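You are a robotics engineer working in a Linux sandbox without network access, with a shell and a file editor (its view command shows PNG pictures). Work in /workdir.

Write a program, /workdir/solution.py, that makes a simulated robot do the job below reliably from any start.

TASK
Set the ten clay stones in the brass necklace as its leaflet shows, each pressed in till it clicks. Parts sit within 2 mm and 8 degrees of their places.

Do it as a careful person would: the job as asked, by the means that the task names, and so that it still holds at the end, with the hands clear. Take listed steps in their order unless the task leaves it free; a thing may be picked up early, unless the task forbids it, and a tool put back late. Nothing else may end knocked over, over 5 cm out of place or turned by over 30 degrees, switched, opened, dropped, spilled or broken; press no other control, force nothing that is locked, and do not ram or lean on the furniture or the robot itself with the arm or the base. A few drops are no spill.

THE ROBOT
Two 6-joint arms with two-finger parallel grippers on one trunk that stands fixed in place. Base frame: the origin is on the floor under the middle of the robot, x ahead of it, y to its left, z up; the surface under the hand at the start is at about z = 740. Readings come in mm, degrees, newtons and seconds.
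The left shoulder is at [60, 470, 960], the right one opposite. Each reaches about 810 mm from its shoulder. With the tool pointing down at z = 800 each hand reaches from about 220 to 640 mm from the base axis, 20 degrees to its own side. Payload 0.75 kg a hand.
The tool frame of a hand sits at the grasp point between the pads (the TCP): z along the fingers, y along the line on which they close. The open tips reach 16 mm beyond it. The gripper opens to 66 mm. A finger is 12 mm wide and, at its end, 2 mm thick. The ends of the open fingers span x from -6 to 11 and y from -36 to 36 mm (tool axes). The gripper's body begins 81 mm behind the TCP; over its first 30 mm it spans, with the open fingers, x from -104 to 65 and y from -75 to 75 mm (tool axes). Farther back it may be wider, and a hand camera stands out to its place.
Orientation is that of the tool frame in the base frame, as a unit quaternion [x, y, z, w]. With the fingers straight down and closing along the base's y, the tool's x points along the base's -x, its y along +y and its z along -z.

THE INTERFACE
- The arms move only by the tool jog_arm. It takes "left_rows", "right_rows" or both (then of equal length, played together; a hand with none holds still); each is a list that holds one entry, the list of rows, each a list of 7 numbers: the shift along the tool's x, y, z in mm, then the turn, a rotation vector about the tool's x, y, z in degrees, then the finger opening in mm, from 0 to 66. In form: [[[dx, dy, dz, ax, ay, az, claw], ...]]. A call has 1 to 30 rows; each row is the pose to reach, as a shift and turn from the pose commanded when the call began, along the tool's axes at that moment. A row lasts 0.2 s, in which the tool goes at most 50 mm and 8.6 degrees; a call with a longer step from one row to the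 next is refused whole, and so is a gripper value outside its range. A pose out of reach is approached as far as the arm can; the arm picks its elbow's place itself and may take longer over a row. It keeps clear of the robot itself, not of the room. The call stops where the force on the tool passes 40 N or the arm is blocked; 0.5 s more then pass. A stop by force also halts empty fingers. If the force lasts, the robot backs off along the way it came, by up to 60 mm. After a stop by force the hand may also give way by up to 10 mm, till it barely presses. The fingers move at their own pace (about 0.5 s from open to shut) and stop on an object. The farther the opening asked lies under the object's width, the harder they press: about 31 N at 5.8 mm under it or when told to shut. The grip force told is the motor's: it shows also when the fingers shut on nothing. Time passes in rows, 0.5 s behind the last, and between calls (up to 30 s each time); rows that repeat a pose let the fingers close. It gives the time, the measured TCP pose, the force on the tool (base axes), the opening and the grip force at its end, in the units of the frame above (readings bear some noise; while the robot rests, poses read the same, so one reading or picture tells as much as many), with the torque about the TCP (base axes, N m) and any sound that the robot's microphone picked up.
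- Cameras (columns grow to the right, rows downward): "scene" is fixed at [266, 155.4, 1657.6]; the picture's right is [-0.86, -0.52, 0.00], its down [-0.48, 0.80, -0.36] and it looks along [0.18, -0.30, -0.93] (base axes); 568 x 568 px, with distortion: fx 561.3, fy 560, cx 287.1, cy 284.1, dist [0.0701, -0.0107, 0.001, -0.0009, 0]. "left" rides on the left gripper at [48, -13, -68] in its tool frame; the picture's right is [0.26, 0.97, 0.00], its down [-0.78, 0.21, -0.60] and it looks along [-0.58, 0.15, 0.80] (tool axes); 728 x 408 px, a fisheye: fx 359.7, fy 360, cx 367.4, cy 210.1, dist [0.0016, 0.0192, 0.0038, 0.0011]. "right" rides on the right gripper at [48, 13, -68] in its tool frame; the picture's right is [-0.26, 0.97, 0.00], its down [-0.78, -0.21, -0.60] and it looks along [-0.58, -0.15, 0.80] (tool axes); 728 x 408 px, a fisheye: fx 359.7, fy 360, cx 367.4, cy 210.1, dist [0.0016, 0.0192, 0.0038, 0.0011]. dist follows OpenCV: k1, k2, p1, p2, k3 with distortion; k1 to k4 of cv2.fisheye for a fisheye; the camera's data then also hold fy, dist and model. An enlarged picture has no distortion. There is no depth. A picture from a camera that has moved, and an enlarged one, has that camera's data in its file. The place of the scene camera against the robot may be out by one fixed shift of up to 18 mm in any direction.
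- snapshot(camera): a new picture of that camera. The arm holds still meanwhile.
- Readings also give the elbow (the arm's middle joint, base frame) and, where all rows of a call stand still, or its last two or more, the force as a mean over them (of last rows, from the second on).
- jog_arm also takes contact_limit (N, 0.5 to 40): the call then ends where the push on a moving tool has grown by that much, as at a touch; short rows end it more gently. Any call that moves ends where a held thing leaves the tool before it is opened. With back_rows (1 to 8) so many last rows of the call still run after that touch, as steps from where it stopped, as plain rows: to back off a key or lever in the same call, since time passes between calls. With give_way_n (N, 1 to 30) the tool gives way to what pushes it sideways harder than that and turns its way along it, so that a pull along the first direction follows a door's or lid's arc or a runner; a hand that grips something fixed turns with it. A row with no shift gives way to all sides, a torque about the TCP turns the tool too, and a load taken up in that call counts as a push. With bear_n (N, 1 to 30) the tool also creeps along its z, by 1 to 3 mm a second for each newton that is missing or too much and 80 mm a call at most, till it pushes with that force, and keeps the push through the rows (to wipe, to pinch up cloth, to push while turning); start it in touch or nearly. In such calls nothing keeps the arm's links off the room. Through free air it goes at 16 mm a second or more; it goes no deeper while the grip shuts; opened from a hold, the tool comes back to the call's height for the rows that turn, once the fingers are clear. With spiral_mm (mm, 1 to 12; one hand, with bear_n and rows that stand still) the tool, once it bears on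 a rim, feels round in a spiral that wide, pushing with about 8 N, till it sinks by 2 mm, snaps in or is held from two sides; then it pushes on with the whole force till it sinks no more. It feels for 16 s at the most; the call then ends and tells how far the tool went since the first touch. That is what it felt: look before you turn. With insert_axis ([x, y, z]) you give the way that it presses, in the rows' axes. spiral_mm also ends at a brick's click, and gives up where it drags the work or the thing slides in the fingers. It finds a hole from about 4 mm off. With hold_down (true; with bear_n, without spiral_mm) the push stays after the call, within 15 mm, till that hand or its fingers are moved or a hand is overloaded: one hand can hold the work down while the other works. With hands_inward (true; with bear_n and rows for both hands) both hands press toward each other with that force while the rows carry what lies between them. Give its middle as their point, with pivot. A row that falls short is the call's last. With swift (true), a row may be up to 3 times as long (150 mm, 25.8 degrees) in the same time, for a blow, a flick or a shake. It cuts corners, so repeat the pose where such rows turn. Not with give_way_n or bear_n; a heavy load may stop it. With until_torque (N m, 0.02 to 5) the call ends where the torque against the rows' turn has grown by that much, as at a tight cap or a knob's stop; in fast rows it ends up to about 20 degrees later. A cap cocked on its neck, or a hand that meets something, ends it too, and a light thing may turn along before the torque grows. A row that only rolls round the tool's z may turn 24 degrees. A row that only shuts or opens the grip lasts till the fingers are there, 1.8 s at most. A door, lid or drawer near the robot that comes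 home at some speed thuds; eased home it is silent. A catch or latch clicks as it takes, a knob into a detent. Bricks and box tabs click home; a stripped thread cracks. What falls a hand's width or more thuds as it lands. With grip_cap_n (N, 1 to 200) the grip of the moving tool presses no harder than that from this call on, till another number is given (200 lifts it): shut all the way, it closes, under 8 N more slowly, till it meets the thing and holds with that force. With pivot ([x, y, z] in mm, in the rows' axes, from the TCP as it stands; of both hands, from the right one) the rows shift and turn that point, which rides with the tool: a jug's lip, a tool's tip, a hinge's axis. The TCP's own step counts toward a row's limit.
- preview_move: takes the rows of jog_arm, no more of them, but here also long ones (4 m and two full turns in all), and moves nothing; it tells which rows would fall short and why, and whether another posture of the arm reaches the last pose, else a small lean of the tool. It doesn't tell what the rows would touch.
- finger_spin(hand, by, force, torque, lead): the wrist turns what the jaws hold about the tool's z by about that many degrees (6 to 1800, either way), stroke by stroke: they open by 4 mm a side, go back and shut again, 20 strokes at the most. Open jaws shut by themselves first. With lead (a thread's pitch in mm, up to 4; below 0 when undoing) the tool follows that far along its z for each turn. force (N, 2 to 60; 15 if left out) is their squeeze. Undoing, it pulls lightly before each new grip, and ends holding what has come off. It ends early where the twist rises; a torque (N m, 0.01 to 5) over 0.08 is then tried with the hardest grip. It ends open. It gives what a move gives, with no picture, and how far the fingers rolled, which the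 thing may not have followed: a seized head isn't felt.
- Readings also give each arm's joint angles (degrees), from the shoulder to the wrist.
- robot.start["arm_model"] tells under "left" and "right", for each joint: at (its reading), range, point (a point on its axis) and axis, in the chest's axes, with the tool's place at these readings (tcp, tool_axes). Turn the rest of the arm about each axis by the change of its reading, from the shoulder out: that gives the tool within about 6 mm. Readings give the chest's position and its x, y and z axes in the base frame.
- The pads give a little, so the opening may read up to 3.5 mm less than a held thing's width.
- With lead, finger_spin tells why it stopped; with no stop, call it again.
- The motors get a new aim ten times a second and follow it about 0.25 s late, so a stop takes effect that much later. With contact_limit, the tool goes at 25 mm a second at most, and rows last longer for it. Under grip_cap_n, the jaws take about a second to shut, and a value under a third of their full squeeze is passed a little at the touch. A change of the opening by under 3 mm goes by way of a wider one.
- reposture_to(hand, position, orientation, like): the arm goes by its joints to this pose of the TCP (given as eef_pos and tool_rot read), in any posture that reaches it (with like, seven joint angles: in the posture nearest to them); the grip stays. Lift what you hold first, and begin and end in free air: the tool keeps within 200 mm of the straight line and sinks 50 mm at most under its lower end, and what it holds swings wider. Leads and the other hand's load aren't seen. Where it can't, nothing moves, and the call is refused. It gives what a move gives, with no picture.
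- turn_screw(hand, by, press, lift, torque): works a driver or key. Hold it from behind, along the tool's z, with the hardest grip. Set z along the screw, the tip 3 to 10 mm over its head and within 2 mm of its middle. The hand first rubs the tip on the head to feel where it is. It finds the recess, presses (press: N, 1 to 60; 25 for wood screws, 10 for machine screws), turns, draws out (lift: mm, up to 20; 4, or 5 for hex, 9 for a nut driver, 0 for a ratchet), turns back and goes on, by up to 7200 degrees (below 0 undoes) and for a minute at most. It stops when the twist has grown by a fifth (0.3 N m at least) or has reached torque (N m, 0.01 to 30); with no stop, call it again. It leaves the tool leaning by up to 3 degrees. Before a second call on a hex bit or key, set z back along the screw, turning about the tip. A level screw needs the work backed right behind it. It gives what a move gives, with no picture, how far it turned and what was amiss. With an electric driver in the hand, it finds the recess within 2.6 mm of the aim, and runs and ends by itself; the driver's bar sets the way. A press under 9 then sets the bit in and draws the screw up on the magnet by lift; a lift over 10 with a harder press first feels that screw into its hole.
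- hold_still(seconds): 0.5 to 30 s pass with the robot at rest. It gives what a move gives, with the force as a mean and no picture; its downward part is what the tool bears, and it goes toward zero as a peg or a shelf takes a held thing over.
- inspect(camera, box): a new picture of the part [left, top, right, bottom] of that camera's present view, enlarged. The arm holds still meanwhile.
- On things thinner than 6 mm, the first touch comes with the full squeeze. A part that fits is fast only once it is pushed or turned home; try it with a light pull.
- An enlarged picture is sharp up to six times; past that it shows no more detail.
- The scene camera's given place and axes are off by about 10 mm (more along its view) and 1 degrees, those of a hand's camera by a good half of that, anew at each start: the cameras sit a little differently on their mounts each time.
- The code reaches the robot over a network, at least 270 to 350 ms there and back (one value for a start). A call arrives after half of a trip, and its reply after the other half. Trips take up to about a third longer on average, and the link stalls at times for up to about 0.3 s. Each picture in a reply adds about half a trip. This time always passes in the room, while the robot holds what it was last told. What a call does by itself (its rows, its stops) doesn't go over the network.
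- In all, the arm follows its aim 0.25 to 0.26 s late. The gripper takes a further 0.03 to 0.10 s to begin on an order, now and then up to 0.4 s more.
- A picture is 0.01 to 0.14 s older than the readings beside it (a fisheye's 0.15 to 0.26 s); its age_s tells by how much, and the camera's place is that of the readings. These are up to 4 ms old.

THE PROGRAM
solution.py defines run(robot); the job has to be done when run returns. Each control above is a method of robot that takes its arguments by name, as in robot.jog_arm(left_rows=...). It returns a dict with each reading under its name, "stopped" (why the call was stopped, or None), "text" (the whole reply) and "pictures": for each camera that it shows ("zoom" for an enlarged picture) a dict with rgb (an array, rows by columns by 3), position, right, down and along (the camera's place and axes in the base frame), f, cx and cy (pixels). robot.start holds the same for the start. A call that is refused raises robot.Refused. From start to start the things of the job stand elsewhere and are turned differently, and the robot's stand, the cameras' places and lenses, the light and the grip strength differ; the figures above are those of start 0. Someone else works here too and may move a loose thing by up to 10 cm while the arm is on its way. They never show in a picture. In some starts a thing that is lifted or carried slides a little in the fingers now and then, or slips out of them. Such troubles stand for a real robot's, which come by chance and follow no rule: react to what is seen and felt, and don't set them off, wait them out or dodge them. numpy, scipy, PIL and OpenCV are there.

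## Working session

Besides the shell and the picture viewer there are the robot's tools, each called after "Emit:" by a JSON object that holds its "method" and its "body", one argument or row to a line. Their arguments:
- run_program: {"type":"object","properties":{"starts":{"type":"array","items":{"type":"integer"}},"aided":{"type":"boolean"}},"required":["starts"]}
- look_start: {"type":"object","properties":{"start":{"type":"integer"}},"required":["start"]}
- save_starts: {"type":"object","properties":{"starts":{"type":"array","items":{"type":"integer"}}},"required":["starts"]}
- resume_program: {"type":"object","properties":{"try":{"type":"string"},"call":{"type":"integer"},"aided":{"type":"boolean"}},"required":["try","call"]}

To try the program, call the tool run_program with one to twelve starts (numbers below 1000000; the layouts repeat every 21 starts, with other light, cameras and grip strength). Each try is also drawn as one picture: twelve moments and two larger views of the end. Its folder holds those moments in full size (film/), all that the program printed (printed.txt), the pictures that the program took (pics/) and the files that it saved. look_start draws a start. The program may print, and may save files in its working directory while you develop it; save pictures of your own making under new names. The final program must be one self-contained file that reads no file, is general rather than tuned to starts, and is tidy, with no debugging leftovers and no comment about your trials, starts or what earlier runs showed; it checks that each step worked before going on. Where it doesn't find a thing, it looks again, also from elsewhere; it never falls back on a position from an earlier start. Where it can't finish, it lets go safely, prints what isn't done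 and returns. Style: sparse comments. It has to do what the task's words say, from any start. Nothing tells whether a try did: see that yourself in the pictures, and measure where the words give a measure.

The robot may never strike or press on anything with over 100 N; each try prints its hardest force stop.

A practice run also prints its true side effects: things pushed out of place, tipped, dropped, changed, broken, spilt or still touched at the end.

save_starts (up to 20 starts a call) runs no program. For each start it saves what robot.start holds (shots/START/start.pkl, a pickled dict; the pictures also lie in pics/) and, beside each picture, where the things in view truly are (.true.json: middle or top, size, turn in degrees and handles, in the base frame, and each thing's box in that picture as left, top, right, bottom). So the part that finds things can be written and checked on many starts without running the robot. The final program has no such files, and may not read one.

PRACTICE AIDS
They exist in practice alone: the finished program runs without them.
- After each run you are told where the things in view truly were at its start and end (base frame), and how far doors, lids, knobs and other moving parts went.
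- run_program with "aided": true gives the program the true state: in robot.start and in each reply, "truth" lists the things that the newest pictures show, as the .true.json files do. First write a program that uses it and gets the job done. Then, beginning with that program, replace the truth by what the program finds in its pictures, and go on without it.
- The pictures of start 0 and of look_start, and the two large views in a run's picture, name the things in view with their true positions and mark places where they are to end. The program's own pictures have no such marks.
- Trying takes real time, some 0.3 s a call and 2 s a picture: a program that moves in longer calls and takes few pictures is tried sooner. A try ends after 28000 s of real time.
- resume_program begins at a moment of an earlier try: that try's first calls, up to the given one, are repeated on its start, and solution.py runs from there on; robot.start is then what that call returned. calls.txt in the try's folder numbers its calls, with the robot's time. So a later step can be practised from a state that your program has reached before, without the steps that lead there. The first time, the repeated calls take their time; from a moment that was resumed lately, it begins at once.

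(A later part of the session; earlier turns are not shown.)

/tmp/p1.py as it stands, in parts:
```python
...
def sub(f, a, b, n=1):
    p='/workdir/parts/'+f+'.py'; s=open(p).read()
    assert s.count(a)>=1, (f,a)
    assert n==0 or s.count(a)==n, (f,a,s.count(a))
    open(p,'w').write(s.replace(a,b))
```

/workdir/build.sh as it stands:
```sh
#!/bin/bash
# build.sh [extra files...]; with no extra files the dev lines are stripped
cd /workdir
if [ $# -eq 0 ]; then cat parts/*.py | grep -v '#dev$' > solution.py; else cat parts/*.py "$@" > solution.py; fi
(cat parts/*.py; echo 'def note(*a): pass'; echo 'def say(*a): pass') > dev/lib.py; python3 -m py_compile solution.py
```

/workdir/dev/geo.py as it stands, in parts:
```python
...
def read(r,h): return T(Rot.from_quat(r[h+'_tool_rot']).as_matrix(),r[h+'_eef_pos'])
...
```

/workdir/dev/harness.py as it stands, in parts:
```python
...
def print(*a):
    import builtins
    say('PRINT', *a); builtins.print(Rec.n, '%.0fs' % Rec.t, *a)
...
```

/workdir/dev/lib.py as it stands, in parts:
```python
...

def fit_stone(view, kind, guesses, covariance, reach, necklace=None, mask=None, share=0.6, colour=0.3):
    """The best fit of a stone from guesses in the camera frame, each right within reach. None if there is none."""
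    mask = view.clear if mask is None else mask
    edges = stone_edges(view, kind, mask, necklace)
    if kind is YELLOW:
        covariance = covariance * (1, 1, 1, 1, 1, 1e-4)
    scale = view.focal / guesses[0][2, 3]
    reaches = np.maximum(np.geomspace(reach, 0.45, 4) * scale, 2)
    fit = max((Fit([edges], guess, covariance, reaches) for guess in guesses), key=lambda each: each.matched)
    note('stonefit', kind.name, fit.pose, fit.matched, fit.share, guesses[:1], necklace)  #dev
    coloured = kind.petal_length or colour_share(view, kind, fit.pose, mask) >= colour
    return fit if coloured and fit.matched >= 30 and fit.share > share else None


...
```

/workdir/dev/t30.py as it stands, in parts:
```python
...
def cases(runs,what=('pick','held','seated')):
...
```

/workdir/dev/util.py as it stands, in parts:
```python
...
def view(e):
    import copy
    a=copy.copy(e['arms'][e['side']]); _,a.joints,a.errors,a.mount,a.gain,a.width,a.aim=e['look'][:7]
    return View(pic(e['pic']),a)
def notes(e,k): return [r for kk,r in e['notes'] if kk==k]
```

```bash
cd /workdir && cat parts/60_* parts/70_*; cat dev/harness.py dev/drop.py dev/said.sh; cat /tmp/p1.py | head -20; ls runs | tail -30
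```

```text
PITCHES = np.arange(-36, 37, 4)
YAWS = np.arange(0, 360, 9)
GRIP_HEIGHT = 4.0
BLOCKED, REGRASP = 100.0, 12.0


def grasp_pose(place, yaw, pitch):
    """Tool pose that holds a stone standing at the place, with the fingertips clear of a setting's rim."""
    pose = tool_pose((0, 0, 0), yaw, pitch)
    near, far = FINGER_TIP[1, 0], FINGER_TIP[0, 0]
    along = (near + far) / 2 - 4.3 * np.clip(np.asarray(pitch) / 15, -1, 1)
    slope = pose[..., 2, 0]
    pose[..., :3, 3] = place - pose[..., :3, 0] * along[..., None] - pose[..., :3, 2] * 16
    pose[..., 2, 3] += GRIP_HEIGHT - np.minimum((near - along) * slope, (far - along) * slope)
    return pose


def strain(arm, poses, fence):
    """How awkward tool poses are for an arm. Beside the work, where other things stand, the hand should keep high."""
    def over(value, limit, scale):
        return (np.maximum(value - limit, 0) / scale) ** 2
    reach, q = norm(arm.wrist(poses), axis=-1), arm.ik(poses)
    body = body_points(poses)
    aside = np.minimum(abs(body[..., 1] - arm.midline) - 335, TABLE + 92 - body[..., 2]).max(-1)
    blocked = (reach > 601) | (q[..., 4] < 18) | (q[..., 4] > 120) | (abs(q[..., 5]) > 162) | (abs(q[..., 3]) > 100)
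    return (BLOCKED * blocked + over(reach, 565, 14) + over(45, q[..., 4], 9) + (q[..., 5] / 150) ** 2
            + over(forward_reach(poses), fence, 4) + over(trunk_overlap(poses), 0, 3)
            + over(TABLE + 55, body[..., 2].min(-1), 10) + np.minimum(over(aside, 0, 4), 25))


def vantage(arms, point, distance, turn=0.0, favourite=None):
    """An arm and a tool pose that see the point from the distance, turned against the line from the shoulder."""
    yaws, pitches = np.meshgrid(YAWS, PITCHES)
    options = []
    for arm in arms:
        sight = arm.given_mount[:3, 3] + distance * np.array([-0.4, 0.11 * arm.sign, 0.91])
        poses = tool_pose((0, 0, 0), yaws, pitches)
        poses[..., :3, 3] = point - poses[..., :3, :3] @ sight
        bearing = np.degrees(np.arctan2(*(point - arm.shoulder)[1::-1]))
        costs = strain(arm, poses, arm.fence) + (pitches / 12) ** 2 + (wrap(yaws - bearing - turn) / 20) ** 2
        best = np.unravel_index(np.argmin(costs), costs.shape)
        options.append((costs[best] - 3 * (arm is favourite), arm, poses[best]))
    return min(options, key=lambda option: option[0])[1:]


def finger_room(kind, pose, obstacles):
    """Free width beside the stone for the fingers, at each yaw of the hand against it."""
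    offsets = np.vstack([obstacles, [(1e3, 1e3)]]) - pose[:2, 3]
    along, across = np.einsum('nij,ki->jkn', turned(2, yaw_of(pose) + YAWS)[:, :2, :2], offsets)
    low, high = kind.span(YAWS)
    gaps = np.maximum(across - high, low - across)
    return (np.maximum(gaps, -4 * gaps) + 4 * np.maximum(abs(along) - 9, 0)).min(0)


class Stop:
    """A place where a stone is picked up or put down, with the cost of each arm, yaw and pitch there."""

    def __init__(self, arms, kind, pose, obstacles, setting=None):
        self.kind, self.pose, self.setting = kind, pose, setting
        yaws = yaw_of(pose) + YAWS
        poses = grasp_pose(pose[:3, 3], yaws[:, None] + 0 * PITCHES, 0 * yaws[:, None] + PITCHES)
        self.room = finger_room(kind, pose, obstacles)
        cramped = (np.maximum(15 - self.room, 0) / 3.5) ** 2 + 8 * np.maximum(7 - self.room, 0)
        self.costs = np.array([strain(arm, poses, max(arm.fence, pose[0, 3] + 20)) for arm in arms]) + cramped[:, None]


class Hop:
    """One carry: an arm grips a stone at its start, at an angle and pitch, and puts it down at a stop with a given turn."""

    def __init__(self, cost, arm, start, grip, pitch, stop, turn):
        self.cost, self.arm, self.start, self.grip, self.pitch = cost, arm, start, grip, pitch
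        self.stop, self.turn = stop, turn

    def redirected(self, arms, stops):
        """The hop that takes the stone, as it is held, to the handiest of other stops."""
        costs = np.array([stop.costs[arms.index(self.arm), :, list(PITCHES).index(self.pitch)] for stop in stops])
        stop, yaw = np.unravel_index(np.argmin(costs), costs.shape)
        return Hop(costs.min(), self.arm, self.start, self.grip, self.pitch, stops[stop], (YAWS[yaw] - self.grip) % 360)

    def grasp(self, stone_pose):
        middle = apply(stone_pose @ level(0, 0, 0, self.grip), (0, sum(self.start.kind.span(self.grip)) / 2, 0))
        return grasp_pose(middle, yaw_of(stone_pose) + self.grip, self.pitch)


def plan(arms, kind, start, goal, rests):
    """The first hop of the cheapest way from the start to the goal, by way of two rests at most."""
    count = len(YAWS)
    grips, widths = kind.grips // 9, kind.width(kind.grips)
    unhandy = (PITCHES / 16) ** 2 + 0.8 * (widths - widths.min())[:, None]

    def hops(source, source_turns, target, remaining):
        turns = np.flatnonzero(np.isfinite(remaining))
        pick = source.costs[:, (np.array(source_turns)[:, None] + grips) % count] + unhandy
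        put = target.costs[:, (turns[:, None] + grips) % count] + remaining[turns, None, None]
        return pick[:, :, None] + put[:, None], turns

    ends = [(goal, np.where(YAWS % kind.period == 0, 0, np.inf))]
    for _ in range(3):
        options = []
        for stop, remaining in ends:
            costs, turns = hops(start, [0], stop, remaining)
            arm, _, turn, grip, pitch = np.unravel_index(np.argmin(costs), costs.shape)
            options.append(Hop(costs.min(), arms[arm], start, kind.grips[grip], PITCHES[pitch], stop, YAWS[turns[turn]]))
        best = min(options, key=lambda hop: hop.cost)
        if best.cost < REGRASP * (1.5 if len(ends) == 1 else 3):
            break
        ends = ends[:1] + [(rest, REGRASP + np.min([hops(rest, range(count), *end)[0].min((0, 2, 3, 4)) for end in ends], 0))
                           for rest in rests]
    return best


PAD_EDGE = resample(*[PAD_HALF * np.array([(1, 1), (-1, 1), (-1, -1), (1, -1)])] * 2, 200)
BRASS = np.vstack([RING] + [cup for cup, _ in CUPS])
SURVEY = ((-90, 225), (100, 225))
WIDER_SURVEY = ((-160, 70), (160, 70), (0, 40), (-170, 200), (170, 200), (0, 200), (-120, 330), (120, 330), (0, 330))
SPARE_STANDS = ((340, 30), (340, -30), (260, 60), (260, -60), (380, 0))


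class Stone:
    def __init__(self, kind, pose):
        self.kind, self.pose = kind, pose
        self.jammed, self.grip_lift, self.bad_yaws = False, 0.0, []

    @property
    def place(self):
        return apply(self.pose, self.kind.middle)

    def seen_at(self, pose):
        turn = yaw_of(self.pose) - yaw_of(pose)
        self.pose = pose @ level(0, 0, 0, turn - wrap(turn, self.kind.period))


class Bench:
    """What is known about the things on the table, and the looking that keeps it up to date."""

    def __init__(self, robot):
        self.clicks = []
        self.arms = [Arm(robot, side, self.clicks) for side in ('left', 'right')]
        self.necklace = Necklace(self.arms)
        self.pad, self.loose, self.last_place, self.busy = None, [], {}, self.arms[1]

    def park(self):
        self.busy.travel(tool_pose((300, 430 * self.busy.sign, 900), -20 * self.busy.sign), PAD + 90)

    def use(self, arm):
        if self.busy is not arm:
            self.park()
        self.busy = arm
        return arm

    def prepare(self):
        """Calibrates both arms on their fingers and on the necklace, and looks for the stones."""
        for arm in self.arms:
            self.use(arm)
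            for shift in (0, 50, -50):
                arm.travel(tool_pose((370 + shift, 290 * arm.sign - 65, 880), -10 * arm.sign + shift))
                if arm.find_mount():
                    break
            else:
                raise Trouble(f'the {arm.side} fingers were not found in their camera')
            self.find_necklace(((305, 0), (210, -40), (210, 45)))
            if self.pad is None:
                self.pad = self.necklace.pose
            self.survey([(x, y * arm.sign) for x, y in SURVEY], lambda: len(self.loose) >= len(SETTINGS), arms=[arm])

    def view_necklace(self, distance, turn, held=None):
        """Looks for the necklace from a stand, past the body of a held stone. Gives the view and the fit."""
        arm = self.busy
        arm.travel(vantage([arm], self.necklace.pose[:3, 3], distance, turn)[1])
        view = arm.look()
        fit = self.necklace.measure(view, held, search=True)
        say('necklace', arm.side, fit and (fit.matched, round(fit.share, 2)), self.necklace.place)  #dev
        if fit:
            self.necklace.learn(view, fit)
            for each in self.arms:
                each.fence, each.midline = (self.necklace.pose if self.pad is None else self.pad)[:2, 3] + (132, 0)
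        return view, fit

    def find_necklace(self, stands, held=None):
        """Measures the necklace from as many stands (distance, turn) as given, with more stands to spare."""
        wanted = len(stands)
        for stand in stands + SPARE_STANDS:
            wanted -= bool(self.view_necklace(*stand, held)[1])
            if not wanted:
                return
        raise Trouble('the necklace was not found')

    def is_set(self, kind, pose):
        place = (inv(self.necklace.pose) @ pose)[:2, 3]
        return any(SETTINGS[index][0] is kind and norm(place - spot[:2, 3]) < kind.radius
                   for index, spot in self.necklace.filled.items())

    def note_stones(self, view, centre, half):
        """Enters the loose stones that the view shows around a place in the list, and gives them."""
        ground, seen = Ground(view, centre, half, TABLE + 6), []
        for kind in KINDS:
            if all(index in self.necklace.filled for index in settings_for(kind)):
                continue
            for pose in ground.stones(kind, self.pad, self.necklace.pose):
                if self.is_set(kind, pose):
                    continue
                known = [stone for stone in self.loose
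                         if stone.kind is kind and norm((stone.pose - pose)[:2, 3]) < kind.radius + 6]
                if not known:
                    known = [Stone(kind, pose)]
                    self.loose += known
                known[0].seen_at(pose)
                seen.append(known[0])
        self.loose = [stone for stone in self.loose if stone in seen or all(
            norm((stone.place - other.place)[:2]) > 0.6 * (stone.kind.radius + other.kind.radius) for other in seen)]
        say('stones', [(s.kind.name[:5], *np.r_[s.pose[:3, 3], yaw_of(s.pose), tilt_of(s.pose)].round(1).tolist()) for s in seen])  #dev
        return seen

    def forget(self, stone):
        self.loose.remove(stone)
        self.last_place[stone.kind] = stone.place

    def survey(self, places, done, distance=280, turn=0.0, arms=None):
        """Looks at places, given against the pad, until done."""
        for place in places:
            if done():
                break
            point = apply(self.pad, (*place, TABLE - PAD))
            arm, pose = vantage(arms or self.arms, point, distance, turn, self.busy)
            self.use(arm).opening = 62.0
            arm.travel(pose)
            self.note_stones(arm.look(), point, 0.82 * distance)

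    def stones(self, kind, wanted):
        """The loose stones of a kind. Where too few are known, it looks for more, first where one was lost."""
        def known():
            return [stone for stone in self.loose if stone.kind is kind]

        def enough():
            return len(known()) >= wanted
        places = np.array([(x, y * side) for side in (1, -1) for x, y in SURVEY + WIDER_SURVEY], float)
        if kind in self.last_place:
            lost = apply(inv(self.pad), self.last_place.pop(kind))[:2]
            for distance, turn in ((190, 0), (280, 0), (190, 60), (190, -60)):
                self.survey([lost], enough, distance, turn)
            places = places[np.argsort(norm(places - lost, axis=1))]
        self.survey(places, enough)
        self.survey(places, known, turn=60.0)
        return known()

    def obstacles(self, stone, height):
        """Outline points of what the fingers could meet when they hold the stone with its underside at a height."""
        necklace = self.necklace.pose
        bodies = [(each.kind, each.pose) for each in self.loose if each is not stone]
        bodies += [(SETTINGS[index][0], necklace @ spot) for index, spot in self.necklace.filled.items()]
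        points = [apply(pose, lift(kind.outline[::10], 0)) for kind, pose in bodies]
        if height < PAD - 4:
            points.append(apply(self.pad, lift(PAD_EDGE, 0)))
        elif height < PAD + 0.8:
            points.append(apply(necklace, BRASS))
        return np.vstack(points + [np.zeros((0, 3))])[:, :2]




# ---- development harness
import pickle, time, traceback
np.set_printoptions(suppress=True, linewidth=250, precision=2)
LOG = []
class Rec:
    n = 0; t = 0.
    def __init__(s, robot):
        s.r = robot; s.start = robot.start; s.Refused = robot.Refused; LOG.append(('start', {}, robot.start))
    def __getattr__(s, n):
        def f(**k):
            Rec.n += 1
            r = getattr(s.r, n)(**k); Rec.t = r.get('time_s', Rec.t); q = r
            if n == 'inspect':
                p = dict(r['pictures']['zoom']); p['rgb'] = cv2.imencode('.jpg', p['rgb'], [cv2.IMWRITE_JPEG_QUALITY, 97])[1]; q = dict(r, pictures={'zoom': p})
            LOG.append((n, k, q)); return r
        return f
def note(*a): LOG.append(('note', a[0], pickle.loads(pickle.dumps(a[1:]))))
SAID = []
def say(*a):
    SAID.append(' '.join(str(x) for x in (Rec.n, '%.0fs' % Rec.t) + a))
def print(*a):
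    import builtins
    say('PRINT', *a); builtins.print(Rec.n, '%.0fs' % Rec.t, *a)
job = run
def run(robot):
    try: job(Rec(robot))
    finally:
        pickle.dump(LOG, open('log.pkl', 'wb')); open('said.txt', 'w').write('\n'.join(SAID) + '\n')


# ---- injected drops
DROP = {'armed': False, 'open': None, 'done': set()}
RNG = np.random.default_rng()
_carry, _follow, _get = Setter.carry, Arm.follow, Rec.__getattr__
def carry(self, spot):
    if id(self.stone.kind) not in DROP['done'] :
        DROP['done'].add(id(self.stone.kind)); DROP['armed'] = True
    _carry(self, spot)
def follow(self, path, free=True):
    if not DROP['armed']: return _follow(self, path, free)
    DROP['armed'] = False
    k = RNG.integers(2, min(len(path), 18) + 1); DROP['open'] = self.width + 10
    _follow(self, path[:k], free); DROP['open'] = None
    self.play([]); self.play([])
    say('DROPPED at', self.pose[:3, 3], k, len(path))
    raise Trouble('injected drop')
def get(s, n):
    f = _get(s, n)
    def g(**k):
        if DROP['open'] and n == 'jog_arm':
            for row in list(k.values())[0][0][-2:]: row[6] = DROP['open']
        return f(**k)
    return g
Setter.carry, Arm.follow, Rec.__getattr__ = carry, follow, get
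#!/bin/bash
# said.sh RUN from to
sed 's/np.float64(\([^)]*\))/\1/g; s/array(//g' /workdir/runs/$1/said.txt | awk -v a=$2 -v b=$3 '$1+0>=a && $1+0<=b && $2 ~ /s$/' | cut -c1-${4:-175}
import re
def sub(f, a, b, n=1):
    p='/workdir/parts/'+f+'.py'; s=open(p).read()
    assert s.count(a)>=1, (f,a)
    assert n==0 or s.count(a)==n, (f,a,s.count(a))
    open(p,'w').write(s.replace(a,b))
013_start10
013_start11
013_start12
013_start13
013_start14
013_start19
013_start2
013_start3
013_start6
013_start7
013_start8
014_start19
015_start10
015_start13
015_start15
015_start17
015_start18
015_start19
015_start28
015_start32
015_start33
015_start35
015_start6
015_start8
016_start1
016_start16
016_start2
016_start4
016_start5
016_start9
```

```bash
cd /workdir && grep -n -A16 "^def stone_edges" parts_v1/30_vision.py; dev/said.sh 016_start4 130 200; ls -la runs/015_start6; df -h /workdir | tail -1; nproc
```

```text
148:def stone_edges(view, kind, mask, necklace=None):
149-    """Petals or outline of a stone. With the necklace's pose given, the stone is seen against pad and brass."""
150-    def outline(pose):
151-        body = kind.body if necklace is None else above_lip(kind, inv(necklace) @ pose)
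152-        pixels = view.project(apply(pose, body))
153-        hull = cv2.convexHull(pixels.astype('f4'), returnPoints=False)[:, 0]
154-        line = resample(pixels[hull], body[hull], 960)
155-        return line[::8], line[1::8], line[::8] + 0.02 * (line[::8] - (0, 0, 6))
156-    if kind.petal_length:
157-        return Edges(view, np.sqrt(view.rgb[..., 2] + 10), mask, lambda pose: kind.petals, 0.3)
158-    return Edges(view, view.rgb @ kind.tints[0 if necklace is None else -1], mask, outline, 2.5, (1.0, 7.0))
159-
160-
161-def landmark_edges(view, kind, mask, necklace, place):
162-    """The edges of a stone that is set at a place of the necklace, as part of the necklace."""
163-    edges = stone_edges(view, kind, mask, necklace)
164-    shape = [apply(place, each)[::3 if kind.petal_length else 2] for each in edges.shape(necklace @ place)]
130 207s pick 120 1.0 [-0.01 -0.02  0.84 -0.   -0.1  -0.18] miss [ 0.08 -1.01 -1.09 -0.23  0.17 -0.02] h 1.1
132 209s pick 120 1.0 [-0.03 -0.16  1.07 -0.04 -0.05 -0.2 ] miss [-0.64  0.66  1.04 -0.2   0.2  -0.12] h -1.2
133 211s width 17.8 18.999683961432627
136 216s DROPPED at [407.23  96.86 806.86] 9 25
136 216s PRINT Trying again: injected drop.
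139 221s stones [('pink ', 404.7, 113.8, 739.4, 5.3, 0.1), ('teal ', 426.2, 125.6, 739.4, 14.3, 0.1)]
139 221s hop pink square 3 left cost 5.0 0 16 90 3
141 226s stones [('pink ', 404.6, 113.9, 739.5, 5.5, 0.1), ('teal ', 426.0, 125.7, 739.4, 14.7, 0.0)]
143 228s pick 86 0.99 [ 0.07 -0.42  0.86 -0.    0.03 -0.08] miss [ 1.2   0.49  0.58 -0.28  0.44 -0.27] h -0.2
144 230s width 17.8 18.999683961432623
147 236s held (43, 0.98, [-0.25,  0.14,  0.24,  0.04, -0.06, -0.02]))
147 236s rel [-0.38  1.79 24.01  0.55 -0.24 -0.18] neck 237 0.9 [ 1.33 -0.18  0.53  0.03 -0.06  0.2 ]
149 238s held (43, 0.98, [ 0.01, -0.03,  0.04, -0.01, -0.17, -0.01]))
149 238s rel [ 1.88  2.54  8.16  0.25 -0.5   0.08] neck 179 0.84 [ 0.13 -0.05  0.24  0.01  0.08  0.02]
151 240s held (43, 0.98, [ 0.05, -0.01, -0.04,  0.04, -0.16,  0.34]))
151 240s rel [-0.14  0.34  5.03 -0.49 -0.06  0.24] neck 160 0.83 [-0.13 -0.11  0.53  0.04  0.    0.01]
153 242s held (44, 1.0, [-2.27, -1.37,  4.83, -0.94,  7.18, -0.7 ]))
153 242s SLID
153 242s rel [-2.32 -0.94  8.15 -1.35  7.05 -0.5 ] neck 156 0.82 [ 0.19 -0.07  0.08  0.02 -0.04  0.01]
155 244s held (45, 1.0, [-1.23, -0.45,  1.94,  1.11,  3.02, -0.01]))
155 244s SLID
155 244s rel [-2.9  -1.24  9.48 -0.58  4.48 -0.37] neck 154 0.84 [ 0.04  1.95  0.32 -0.01 -0.03  1.09]
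157 246s held (43, 0.98, [-0.13, -0.02,  0.17,  0.16,  0.12, -0.39]))
157 246s rel [-2.98 -1.12  9.45 -1.11  1.25  0.09] neck 150 0.82 [-0.16  2.05  0.24  0.02 -0.05  1.12]
159 248s held (44, 1.0, [-0.62, -0.22,  0.91,  0.34,  0.1 , -0.44]))
159 248s SLID
159 248s rel [-3.26 -1.29 10.34 -0.9   0.98 -0.44] neck 154 0.83 [-0.29  2.2   0.38  0.02 -0.04  1.21]
161 250s held (40, 0.87, [ 0.09, -0.13,  0.07, -0.15, -0.29,  0.02]))
161 250s rel [-2.46 -2.73 22.1  -0.7   0.21 -0.84] neck 208 0.89 [-0.88  2.65  0.65 -0.03  0.02  1.81]
163 252s held (45, 0.83, [-2.94, -0.22,  0.23, -0.57,  3.83,  0.42]))
163 252s SLID
163 252s rel [-3.55 -1.79 11.24 -0.51  3.66  0.14] neck 160 0.83 [ 0.1   0.72  0.27  0.04 -0.03  0.04]
165 254s held (43, 0.8, [-0.1 ,  0.08,  0.09,  0.01,  0.18,  0.48]))
165 254s rel [-3.53 -1.69 10.81 -1.04  1.49 -0.57] neck 157 0.84 [-0.34  1.77  0.2   0.05 -0.07  0.73]
167 256s held (41, 0.73, [-0.56,  0.07, -0.2 , -0.02,  0.21,  0.88]))
167 256s rel [-3.03 -1.66 10.84 -0.84  0.61 -0.72] neck 161 0.86 [-0.12  2.77  0.18 -0.03 -0.04  1.47]
169 258s held (47, 0.82, [-2.16, -1.03,  0.62, -7.82, 12.8 , -2.96]))
169 258s SLID
169 258s rel [-4.85 -2.71 11.44 -8.53 13.37 -3.36] neck 151 0.81 [-0.37  2.08  0.08  0.02 -0.06  1.12]
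170 260s SHORT time_s: 260.2
171 260s held (48, 0.79, [-0.88, -0.24,  0.28, -0.27, -0.13,  0.7 ]))
171 260s SLID
171 260s rel [-5.06 -2.81 12.05 -7.95 12.31 -3.48] neck 151 0.83 [-0.81  4.42  0.11  0.03 -0.13  2.3 ]
173 263s held (47, 0.66, [-2.87, -0.68, -0.96, -2.32,  8.6 ,  3.63]))
177 274s necklace left (490, 0.92) [490.77 -32.47   3.5 ]
179 284s PRINT Trying again: the pink square stone did not enter its setting.
182 290s held (30, 0.7, [2.34, 0.23, 3.37, 3.91, 3.25, 1.72]))
182 290s down [-1.43  3.23 14.7   1.83  0.73  0.39]
184 292s held None
184 292s down [-1.73 -0.64  7.89  1.15  0.01 -0.4 ]
186 294s held None
186 294s down [-0.05 -1.8   7.74  0.96 -0.81 -0.17]
188 296s held None
188 296s down [ 1.11 -2.2   7.58  0.39 -0.19 -0.07]
190 298s held None
190 298s down [ 1.46 -2.5   7.61  0.21 -0.2   0.18]
192 302s SHORT time_s: 301.8
193 303s hop pink square 3 left cost 0.4 0 -4 270 3
195 306s stones [('pink ', 414.3, 122.5, 743.0, 19.1, 0.1)]
195 306s hop pink square 3 left cost 0.2 270 -4 0 3
198 313s stones [('teal ', 430.0, 128.3, 740.4, 6.4, 0.0)]
198 313s PRINT Trying again: the pink square stone is not where it was.
total 20460
drwxr-xr-x  4 agent agent     4096 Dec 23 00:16 .
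drwxr-xr-x 51 agent agent     4096 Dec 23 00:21 ..
-rw-r--r--  1 agent agent     6666 Jan  1  1970 calls.txt
drwxr-xr-x  2 agent agent     4096 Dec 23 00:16 film
-rw-r--r--  1 agent agent   975368 Jan  1  1970 film.png
-rw-r--r--  1 agent agent 19832275 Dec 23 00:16 log.pkl
drwxr-xr-x  2 agent agent    12288 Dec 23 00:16 pics
-rw-r--r--  1 agent agent      260 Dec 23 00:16 printed.txt
-rw-r--r--  1 agent agent    21064 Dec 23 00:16 said.txt
-rw-r--r--  1 agent agent    74320 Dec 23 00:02 solution.py
/dev/vda        252G  6.0G   76G   8% /
2
```

```bash
cd /workdir && cat parts/*.py > /tmp/cur.py; diff runs/015_start6/solution.py /tmp/cur.py | head -220; grep -h -B3 -A6 SLID runs/015_*/said.txt | sed 's/np.float64(\([^)]*\))/\1/g; s/array(//g' | cut -c1-160
```

```text
192a193,196
> def over_cup(spot):
>     return any(norm(spot - (x, y)) < 0.7 * kind.radius for kind, x, y in SETTINGS)
> 
> 
195,196c199
<     spot = apply(inv(necklace), place)[:2]
<     if any(norm(spot - (x, y)) < 0.7 * kind.radius for kind, x, y in SETTINGS):
---
>     if over_cup(apply(inv(necklace), place)[:2]):
304c307
<         change = super().drop(profile) / 3 / profile.mean((1, 2), keepdims=True) ** (2 / 3)
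---
>         change = super().drop(profile) / 3 / (profile.mean((1, 2), keepdims=True) + 1) ** (2 / 3)
367,374d369
< def above_lip(kind, pose):
<     """The part of a stone's body that no cup hides, for its pose against the necklace."""
<     body = kind.body.copy()
<     if any(each is kind and norm(pose[:2, 3] - (x, y)) < 5 for each, x, y in SETTINGS):
<         body[:, 2] += np.maximum(LIP - apply(pose, body)[:, 2], 0)
<     return body
< 
< 
378,379c373
<         body = kind.body if necklace is None else above_lip(kind, inv(necklace) @ pose)
<         pixels = view.project(apply(pose, body))
---
>         pixels = view.project(apply(pose, kind.body))
381,382c375,379
<         line = resample(pixels[hull], body[hull], 960)
<         return line[::8], line[1::8], line[::8] + 0.02 * (line[::8] - (0, 0, 6))
---
>         line = resample(pixels[hull], kind.body[hull], 960).reshape(-1, 8, 3)
>         if necklace is not None and over_cup((inv(necklace) @ pose)[:2, 3]):
>             heights = apply(inv(necklace) @ pose, line[:, 0])[:, 2]
>             line = line[heights >= min(RIM - 0.5, np.median(heights))]
>         return line[:, 0], line[:, 1], line[:, 0] + 0.02 * (line[:, 0] - (0, 0, 6))
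531c528
<             if outside < kind.radius + 3:
---
>             if outside < kind.radius + 3 and not (fit and fit.share > 0.9):
827c824
<             view.cover(mask, apply(pose @ place, above_lip(kind, place)), 0.4)
---
>             view.cover(mask, apply(pose @ place, np.maximum(kind.body, (-99, -99, LIP - CUP_FLOOR))), 0.4)
1218a1216
>         height = 0.0
1220c1218
<             view = arm.look(NARROW)
---
>             view, was_high = arm.look(NARROW), height > 6
1235c1233
<             if there or tries and height > 6:
---
>             if there or was_high and height > 6:
1312c1310
<         return offset is not None and offset[2, 3] < 4.6 and norm(offset[:2, 3]) < 1.5
---
>         return offset is not None and offset[2, 3] < 5.5 and norm(offset[:2, 3]) < (1.5 if offset[2, 3] < 4.6 else 1.1)
1382c1380
<         for force in (8, 6, 6):
---
>         for force in (8,) if clicks[self.heard:][-1:] == ['snap'] else (8, 5, 5):
1392c1390
<             if clicks[self.heard:][-1:] != ['snap'] and self.against_seat(stone, index)[2, 3] > 1.3:
---
>             if clicks[self.heard:][-1:] != ['snap'] and self.against_seat(stone, index)[2, 3] > 1.4:
1489,1518d1486
< 
< 
< # ---- development harness
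< import pickle, time, traceback
< np.set_printoptions(suppress=True, linewidth=250, precision=2)
< LOG = []
< class Rec:
<     n = 0; t = 0.
<     def __init__(s, robot):
<         s.r = robot; s.start = robot.start; s.Refused = robot.Refused; LOG.append(('start', {}, robot.start))
<     def __getattr__(s, n):
<         def f(**k):
<             Rec.n += 1
<             r = getattr(s.r, n)(**k); Rec.t = r.get('time_s', Rec.t); q = r
<             if n == 'inspect':
<                 p = dict(r['pictures']['zoom']); p['rgb'] = cv2.imencode('.jpg', p['rgb'], [cv2.IMWRITE_JPEG_QUALITY, 97])[1]; q = dict(r, pictures={'zoom': p})
<             LOG.append((n, k, q)); return r
<         return f
< def note(*a): LOG.append(('note', a[0], pickle.loads(pickle.dumps(a[1:]))))
< SAID = []
< def say(*a):
<     SAID.append(' '.join(str(x) for x in (Rec.n, '%.0fs' % Rec.t) + a))
< def print(*a):
<     import builtins
<     say('PRINT', *a); builtins.print(Rec.n, '%.0fs' % Rec.t, *a)
< job = run
< def run(robot):
<     try: job(Rec(robot))
<     finally:
<         pickle.dump(LOG, open('log.pkl', 'wb')); open('said.txt', 'w').write('\n'.join(SAID) + '\n')
151 238s held (63, 1.0, [ 0.45, -0.01,  0.12,  0.15,  0.11,  0.41]))
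151 238s rel [ 0.48 -0.75 26.99 -0.2  -0.25  0.29] neck 180 0.93 [ 0.4   0.72 -0.12 -0.19 -0.1   0.09]
153 240s held (67, 1.0, [-0.16,  0.01, -2.71,  0.17,  0.33,  0.73]))
153 240s SLID
153 240s rel [ 1.71 -0.26  6.23  0.23 -0.06  0.87] neck 96 0.91 [ 0.51  0.01  0.19 -0.02 -0.09 -0.05]
155 241s held (67, 1.0, [ 0.11, -0.03, -0.25,  0.15,  0.1 , -0.01]))
155 241s rel [-1.35  0.13  5.    0.22  0.35 -0.25] neck 76 0.84 [ 0.04  1.12 -0.07  0.01 -0.07  0.24]
157 243s held (67, 1.0, [ 0.1 , -0.04, -0.23,  0.12,  0.12,  0.04]))
157 243s rel [-0.41 -0.42  6.57  0.55  0.72  0.1 ] neck 87 0.89 [ 0.07 -0.22  0.33  0.   -0.06 -0.22]
158 245s    !! snap None 
159 245s held (63, 0.95, [ 1.19, -0.22, -1.85, -0.5 , -0.07, -1.03]))
159 245s SLID
159 245s rel [ 0.67  0.07  0.92  0.31  0.86 -1.12] neck 82 0.87 [-0.04 -0.44  0.2  -0.02 -0.09 -0.16]
162 249s seated (109, 0.91, [ 0.62,  0.09, -0.55,  2.96, -2.08,  0.36])) neck 246 0.92 [ 0.08 -0.61  0.19 -0.18 -0.02 -0.15]
165 253s press 8 [-8.0, -6.3, 12.3] [1.25 1.72 1.36]
166 255s press 6 [-3.5, -1.9, 16.3] [1.35 1.63 1.27]
167 256s press 6 [2.2, 2.6, 23.2] [1.25 1.62 1.16]
170 259s seated (110, 0.92, [ 0.71,  0.05, -0.81,  2.86, -2.45,  0.32])) neck 367 0.94 [-0.43 -0.49  0.26 -0.18 -0.09 -0.27]
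--
225 324s rel [ 0.29  0.37  6.06  0.55  0.84 -0.27] neck 159 0.85 [-0.35  0.12  0.41 -0.11  0.17  0.04]
226 326s    !! snap None 
227 326s held (50, 0.89, [ 0.33,  0.97, -0.76, 10.07, -5.12,  0.06]))
227 326s SLID
227 326s rel [ 0.09  0.86  2.83 10.54 -4.1  -0.01] neck 144 0.8 [-0.01  0.18  0.31 -0.09  0.17  0.14]
230 330s seated (111, 0.92, [ 0.06,  0.05,  0.45,  0.74, -0.73,  0.  ])) neck 229 0.92 [ 0.29  0.3   0.43 -0.1   0.02 -0.11]
233 335s press 8 [9.6, 7.0, 4.9] [0.68 0.39 0.86]
234 336s press 6 [6.5, 4.5, 8.4] [0.78 0.29 0.86]
235 338s press 6 [10.5, 6.9, 13.3] [0.72 0.15 0.86]
238 341s seated (112, 0.93, [ 0.11,  0.07,  0.45,  0.8 , -1.07, -0.  ])) neck 254 0.9 [ 0.12 -0.42  0.1  -0.13  0.06 -0.14]
--
119 192s rel [-0.41 -0.76  5.03 -0.57  0.7  -0.3 ] neck 148 0.91 [ 0.09  0.08  0.1  -0.03 -0.04 -0.04]
120 194s    !! snap None 
121 194s held (74, 0.91, [-0.58, -0.07,  0.35,  0.82, -1.83,  0.74]))
121 194s SLID
121 194s rel [-1.08 -0.2   3.26  0.58 -1.46  0.7 ] neck 135 0.91 [ 0.46 -0.85 -0.18 -0.03 -0.05 -0.39]
122 196s    !! pop None 
124 198s seated (113, 0.94, [-0.25,  0.3 ,  1.06,  0.02, -0.65, -0.11])) neck 305 0.95 [-0.   -1.03  0.04 -0.04 -0.01 -0.39]
127 202s    !! snap None 
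127 202s press 8 [5.5, -6.6, 15.0] [ 1.51 -2.27  0.98]
128 204s SET 3 ['snap', 'pop', 'snap']
--
215 339s held (50, 0.96, [-0.04, -0.04,  0.18, -0.12, -0.04,  0.  ]))
215 339s rel [ 0.53 -0.07  9.36  0.29  1.33 -0.02] neck 88 0.86 [-0.11 -0.05  0.5  -0.05 -0.01 -0.06]
217 341s held (49, 0.92, [-0.1 ,  0.35, -0.49,  6.8 ,  6.11,  0.2 ]))
217 341s SLID
217 341s rel [-0.11 -0.07  2.85  7.04  7.6   0.53] neck 90 0.88 [ 0.1  -0.11  0.74 -0.05 -0.02  0.08]
220 344s seated (120, 1.0, [-0.16, -0.27,  2.42,  0.19, -0.12, -0.  ])) neck 170 0.84 [-0.26 -0.19  0.52 -0.08 -0.03  0.14]
222 347s    !! snap None 
223 348s press 8 [-7.7, 10.4, 13.9] [0.88 0.33 1.56]
224 350s SET 7 ['snap']
224 350s hop yellow round 8 right cost 0.0 63 0 324 8
--
126 198s rel [ 1.    0.29  5.97  0.05 -1.23  0.02] neck 115 0.91 [ 0.17  0.17 -0.05  0.02 -0.01 -0.  ]
127 200s    !! snap None 
128 200s held (62, 0.91, [-2.97, -0.8 ,  4.66,  5.36, -0.89,  3.14]))
128 200s SLID
128 200s rel [-3.47 -0.96  7.3   5.28 -1.87  3.3 ] neck 101 0.9 [ 0.21 -0.45  0.04  0.01 -0.02 -0.12]
131 204s seated (114, 0.95, [ 0.4 , -0.03, -0.2 , -2.2 , -1.21, -0.34])) neck 271 0.92 [ 0.07 -0.19  0.07  0.16 -0.07 -0.13]
134 208s press 8 [0.6, -1.2, 19.0] [ 0.85 -1.33  0.71]
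135 210s press 6 [-5.3, 7.8, 20.0] [ 0.77 -1.38  0.7 ]
136 211s press 6 [7.6, -11.6, 31.7] [ 0.86 -1.38  0.5 ]
139 214s seated (116, 0.97, [ 0.34, -0.08, -0.19, -2.11, -0.95,  0.1 ])) neck 428 0.94 [ 0.11  0.49  0.17  0.02 -0.09  0.24]
--
246 371s held (57, 1.0, [ 0.02, -0.01,  0.05,  0.08, -0.04,  0.  ]))
246 371s rel [ 0.65  0.03  7.83  0.26 -0.15 -0.01] neck 141 0.8 [-0.08  0.05 -0.08 -0.14 -0.03  0.06]
248 373s held (56, 0.93, [-0.5 ,  1.49, -1.32,  7.87, -0.1 ,  0.41]))
248 373s SLID
248 373s rel [-0.55  1.58  2.44  8.18 -0.06  0.52] neck 132 0.78 [-0.02  0.07 -0.18 -0.12 -0.02  0.15]
251 376s seated (120, 1.0, [ 0.03, -0.21,  2.15, -0.48,  0.1 , -0.  ])) neck 211 0.87 [ 0.31  0.52 -0.21 -0.08 -0.11  0.12]
254 381s press 8 [-1.0, -1.4, 1.1] [1.26 0.65 2.53]
255 382s    !! snap None 
255 382s press 6 [4.4, 2.7, 4.0] [0.43 0.16 1.4 ]
256 384s SET 8 ['snap']
--
137 225s held (90, 1.0, [ 0.  , -0.01,  0.01, -0.01,  0.21, -0.09]))
137 225s rel [ 0.51 -0.81  4.64 -1.1  -1.35  0.3 ] neck 128 0.86 [ 0.29 -0.57  0.12 -0.05 -0.07 -0.54]
139 227s held (80, 0.88, [-0.6 , -0.13,  0.21,  0.4 , -2.52,  0.14]))
139 227s SLID
139 227s rel [-0.83 -0.79  3.75 -0.42 -3.69  0.01] neck 126 0.85 [ 0.42 -0.67  0.52 -0.07 -0.05 -0.51]
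141 229s held (90, 1.0, [ 0.72,  0.16, -0.31, -0.23,  2.35,  0.04]))
141 229s SLID
141 229s rel [ 0.36 -0.73  4.91 -1.2   1.35  0.68] neck 136 0.87 [ 1.22 -1.47 -0.03  0.02 -0.07 -1.3 ]
143 230s held (90, 1.0, [-0.08, -0.02,  0.03, -0.09,  0.24, -0.04]))
143 230s rel [ 0.57 -1.3   5.62 -0.44  0.12  0.76] neck 140 0.9 [ 1.55 -1.91  0.41  0.05 -0.03 -1.69]
145 232s held (90, 1.0, [-0.08, -0.03,  0.03, -0.1 ,  0.12, -0.12]))
145 232s rel [ 0.14 -3.02 18.72 -0.74  0.31  0.94] neck 144 0.92 [ 1.4  -1.98  0.71  0.09 -0.05 -1.81]
147 234s held (90, 1.0, [-0.07, -0.02,  0.04, -0.09,  0.3 , -0.09]))
--
149 236s held (90, 1.0, [-0.09, -0.01,  0.06, -0.04,  0.3 , -0.08]))
149 236s rel [-0.07 -0.52  8.2   0.07  0.1   0.34] neck 130 0.85 [ 0.21 -0.23  0.04  0.02 -0.04  0.07]
151 238s held (83, 0.92, [-1.72, -0.45,  1.  ,  0.08,  0.  ,  0.31]))
151 238s SLID
151 238s rel [-2.18 -0.01  4.19  0.53  0.25  0.63] neck 125 0.86 [ 0.32 -0.12  0.29 -0.07 -0.09  0.14]
152 239s    !! snap None 
153 239s held (79, 0.89, [ 0.57,  0.18, -0.14, -0.35,  2.43, -0.01]))
153 239s rel [-1.74 -0.43  3.06  0.81 -0.1   0.65] neck 123 0.87 [ 0.64 -0.33  0.28 -0.1  -0.04  0.06]
156 243s seated (108, 0.9, [-0.5 , -0.03,  0.8 ,  0.16, -0.93,  0.75])) neck 200 0.92 [ 0.38 -0.08  0.    0.15  0.03 -0.05]
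159 248s press 8 [-1.1, 3.2, 14.9] [-0.45 -0.36  1.07]
--
308 463s held (86, 1.0, [ 0.  ,  0.04,  0.03,  0.27, -0.28,  0.  ]))
308 463s rel [-0.66  0.14  6.77  0.61 -0.9   0.17] neck 94 0.72 [-0.24 -0.2   0.12 -0.28  0.04  0.14]
310 465s held (81, 0.94, [-1.94,  1.54,  2.1 , -1.89,  4.35,  0.2 ]))
310 465s SLID
310 465s rel [-1.97  2.02  5.6  -1.26  3.37  0.67] neck 93 0.71 [-0.54 -0.12  0.27 -0.26  0.08  0.2 ]
312 467s held (78, 0.9, [-0.86,  0.69,  1.09, -4.89, -2.06,  0.01]))
312 467s SLID
312 467s rel [-2.27  2.38  6.82 -4.35 -0.96 -0.67] neck 86 0.67 [ 0.37  0.87  0.28 -0.24  0.1   1.07]
314 469s held (69, 0.79, [-0.46,  0.65,  0.75, -0.92, -1.17, -0.  ]))
314 469s rel [-2.81  2.67  8.52 -0.95 -1.14 -0.16] neck 79 0.59 [ 3.97  3.66 -0.71  0.04  0.04  1.8 ]
316 471s held (64, 0.73, [-1.8 ,  1.15,  1.47, -0.42, -0.65, -0.  ]))
319 478s necklace right (504, 0.9) [543.14 -37.68  -1.2 ]
321 481s held (84, 0.98, [ 2.89, -2.04, -3.21,  3.7 , -3.62,  0.56]))
--
249 350s held (52, 0.96, [-0.04, -0.01,  0.1 , -0.04, -0.05,  0.  ]))
249 350s rel [-0.25 -0.21  8.25  0.6   0.34 -0.31] neck 149 0.89 [ 0.01  0.22 -0.08 -0.16 -0.07 -0.01]
251 352s held (48, 0.91, [-0.36,  1.18,  0.1 , 13.86,  5.42, -0.23]))
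251 352s SLID
251 352s rel [-0.45  1.38  3.83 14.57  5.73 -0.1 ] neck 143 0.88 [ 0.06  0.08 -0.16 -0.15 -0.04  0.04]
253 354s held (54, 1.0, [-0.24, -0.61,  0.49, -6.56, -0.  , -0.  ]))
253 354s SLID
253 354s rel [ 2.32  0.54  9.73 -4.96 -2.17 -1.14] neck 120 0.88 [ 1.29  0.2   0.06 -0.05 -0.04  0.63]
255 355s held (53, 1.0, [ 0.02, -0.05, -0.02, -0.32,  0.02,  0.  ]))
255 355s rel [ 2.1   1.86  6.03 -1.58  0.78 -0.48] neck 118 0.82 [ 1.51  0.37 -0.04 -0.04 -0.04  0.69]
257 357s held (53, 1.0, [ 0.02, -0.04, -0.02, -0.32, -0.01,  0.  ]))
257 357s rel [ 2.49  1.58  6.   -1.53  0.73 -0.51] neck 116 0.82 [ 1.46  0.38  0.02 -0.05 -0.04  0.69]
259 359s held (53, 0.98, [ 0.01, -0.03, -0.01, -0.33, -0.01,  0.  ]))
--
229 340s held (61, 1.0, [ 0.03,  0.04,  0.08, -0.02,  0.09,  0.  ]))
229 340s rel [ 0.27  0.01  8.68 -0.21  0.25  0.18] neck 104 0.76 [-0.22 -0.07 -0.57  0.07 -0.16 -0.05]
231 342s held (59, 0.95, [-0.55, -0.47, -0.88, -0.47, -0.23,  0.  ]))
231 342s SLID
231 342s rel [-0.11 -0.24  2.62 -0.67  0.24  0.47] neck 99 0.74 [ 0.42 -0.25 -0.51  0.15 -0.12 -0.31]
232 344s    !! snap None 
234 346s seated (117, 0.98, [-0.15, -0.07,  0.61, -0.03,  0.88, -0.  ])) neck 159 0.83 [ 0.42 -0.4  -0.4   0.   -0.17 -0.19]
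237 351s press 8 [-8.8, 9.6, 18.2] [-0.56 -0.27  1.12]
238 352s press 6 [-12.2, 13.8, 22.3] [-0.42 -0.31  1.01]
239 354s press 6 [1.7, -1.9, 31.4] [-0.12 -0.11  1.11]
```

```bash
cd /workdir && cat dev/util.py; cat dev/t42.py; cat dev/t30.py
```

```text
import sys,pickle,glob; sys.path.insert(0,'/workdir/dev')
from lib import *
np.set_printoptions(suppress=True, linewidth=220, precision=2)
def load(run):
    L=pickle.load(open(sorted(glob.glob(f'/workdir/runs/{run}*/log.pkl'))[0],'rb')); return L
def pic(r):
    p=dict(r['pictures']['zoom'])
    if p['rgb'].ndim<3: p['rgb']=cv2.imdecode(p['rgb'],1)
    return p
class Fake:
    def __init__(s,L): s.start=L[0][2]
def draw(v,pts,im=None,col=(0,0,255),size=None):
    if im is None: im=np.ascontiguousarray(np.clip(255*(v.rgb[...,::-1]/255)**.7,0,255).astype('u1'))
    for u in v.project(pts): cv2.circle(im,tuple(int(round(x*8)) for x in np.clip(u,-9000,9000)),10,col,-1,cv2.LINE_AA,3)
    return im
def sheet(ims,cols,w,name='v/a.png'):
    ims=[cv2.resize(i,(w,w),interpolation=cv2.INTER_AREA) for i in ims]; ims+=[0*ims[0]]*(-len(ims)%cols)
    cv2.imwrite('/workdir/'+name,np.vstack([np.hstack(ims[i:i+cols]) for i in range(0,len(ims),cols)]))

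def replay(run):
    """yields (call, view, notes after it) with the arm state as logged"""
    L=load(run); arms={s:Arm(Fake(L),s,[]) for s in('left','right')}; i=0; out={}; cur=None
    for j,(n,k,r) in enumerate(L):
        if n not in('note','start'): i+=1; cur=None
        if n=='inspect':
            cur=out[i]=dict(pic=r,side=k['camera'],box=k['box'],notes=[],arms=arms)
        elif n=='note' and cur is not None and k!='follow':
            if k=='look': cur['look']=r
            else: cur['notes'].append((k,r))
    return L,out
def view(e):
    import copy
    a=copy.copy(e['arms'][e['side']]); _,a.joints,a.errors,a.mount,a.gain,a.width,a.aim=e['look'][:7]
    return View(pic(e['pic']),a)
def notes(e,k): return [r for kk,r in e['notes'] if kk==k]
from t30 import *
import lib_old,warnings; warnings.simplefilter('ignore')
out=[]
runs=[r.split('/')[-1] for r in sorted(glob.glob('/workdir/runs/01[35]_*'))]
for run in runs:
    said=open(f'/workdir/runs/{run}/said.txt').read().split('\n'); st={}; s=0
    for l in said:
        w=l.split()
        if '!! snap' in l: s=1
        if '!! pop' in l or ' SET ' in l: s=0
        if len(w)>2 and w[2]=='seated': st[int(w[0])]=s
    for _,c,t,e,F in cases([run],('seated',)):
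        k=[k for k in KINDS if k.name==F[0][0]][0]
        if k.petal_length: continue
        v=view(e); r=F[0]; N=notes(e,'neckfit')[-1]; nk=Necklace([]); nk.filled=N[4]
        idx=min(range(10),key=lambda i:norm((N[0]@seat(i))[:3,3]-r[1][:3,3])); mask=nk.mask(v,N[0],idx)
        spot=r[4][0]@frame((0,0,-.5)); row=[run,c,k.name,st[c]]
        for M in (lib_old,sys.modules['lib']):
            kk=[q for q in M.KINDS if q.name==k.name][0]
            f=M.fit_stone(v,kk,[spot@frame((0,0,z)) for z in(.5,2)],spread(.5,.5,1.2,2,2,2),1.5,N[0],mask,0,0)
            row.append(np.r_[unscrew(inv(spot)@f.pose),f.share,f.matched] if f else np.full(8,np.nan))
        out.append(row)
pickle.dump(out,open('seated.pkl','wb'))
for k in KINDS[2:]:
  for s in(0,1):
    for j in(4,5):
        a=np.array([r[j] for r in out if r[2]==k.name and r[3]==s])
        print(k.name[:4],s,'old new'.split()[j-4],len(a),'z',np.nanpercentile(a[:,2],(0,10,50,90,100)),'xy',np.nanpercentile(norm(a[:,:2],axis=1),(50,100)),'tilt',np.nanpercentile(norm(a[:,3:5],axis=1),(50,100)),'yaw',np.nanmax(abs(a[:,5])).round(1),'share',np.nanpercentile(a[:,6],(0,10,50)),'n',np.nanmin(a[:,7]),np.isnan(a[:,0]).sum())
from util import *
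import re
def cases(runs,what=('pick','held','seated')):
    for run in runs:
        L,V=replay(run); said=open(sorted(glob.glob(f'/workdir/runs/{run}*/said.txt'))[0]).read().split('\n')
        for l in said:
            w=l.split()
            if len(w)<3 or not w[0].isdigit(): continue
            t=w[2]
            if 'not between' in l: t='pick'
            if t in what and int(w[0]) in V:
                e=V[int(w[0])]; F=notes(e,'stonefit')
                if F: yield run,int(w[0]),t,e,F
if __name__=='__main__':
    ims=[]
    for a in sys.argv[1:]:
        run,cs=a.split(':'); L,V=replay(run)
        for c in map(int,cs.split(',')):
            e=V[c]; v=view(e); r=notes(e,'stonefit')[0]; k=[k for k in KINDS if k.name==r[0]][0]
            E=stone_edges(v,k,v.clear,r[5]); pts,pix,acr,n=E.find(r[1],2.7)
            ctr=v.project(apply(r[1],[(0,0,5)]))[0].astype(int); R=110
            a_=np.pad(draw(v,np.zeros((0,3))),((R,R),(R,R),(0,0)))
            for m in (0,1):
                im=cv2.resize(a_[ctr[1]:ctr[1]+2*R,ctr[0]:ctr[0]+2*R],None,fx=3,fy=3,interpolation=cv2.INTER_CUBIC)
                if m:
                    for u in v.project(apply(r[1],E.shape(r[1])[0])): cv2.circle(im,tuple(((u-ctr+R+.5)*3).astype(int)),1,(255,255,255),-1)
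                    for u in pix: cv2.circle(im,tuple(((u-ctr+R+.5)*3).astype(int)),2,(0,255,0),-1)
                ims.append(im)
            print(c,len(pts),n,v.rgb.shape)
    sheet(ims,4,480)
```

```bash
cd /workdir && cat > /tmp/e1.py <<'EOF'
exec(open('/tmp/p1.py').read())
sub('30_vision','necklace=None, mask=None, share=0.6, colour=0.3):','necklace=None, mask=None, share=0.6, colour=0.3, least=30):')
sub('30_vision','fit.matched >= 30 and','fit.matched >= least and')
EOF
python3 /tmp/e1.py && ./build.sh dev/harness.py && cat > dev/t44.py <<'EOF'
from t30 import *
import warnings; warnings.simplefilter('ignore')
runs=[r.split('/')[-1] for r in sorted(glob.glob('/workdir/runs/01[356]_*'))]
seqs=[]
for run in runs:
    said=open(f'/workdir/runs/{run}/said.txt').read().split('\n')
    picks=[int(l.split()[0]) for l in said if len(l.split())>2 and l.split()[2]=='width']
    last=None
    for _,c,t,e,F in cases([run],('held',)):
        p=max(x for x in picks if x<c)
        if (run,p)!=last: seqs.append([]); last=(run,p)
        v=view(e); k=F[0][0]
        N=notes(e,'neckfit')
        seqs[-1].append(dict(run=run,c=c,kind=k,guess=F[0][4][0],behind=F[0][5],pic=e['pic'],look=e['look'],side=e['side'],arms=e['arms'],neck=N[-1][0] if N else None))
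pickle.dump(seqs,open('/workdir/dev/held.pkl','wb')); print(len(seqs),sum(map(len,seqs)))
EOF
cd dev && time python3 t44.py
```

```text
292 1466
real	0m15.008s
user	0m13.447s
sys	0m1.425s
```

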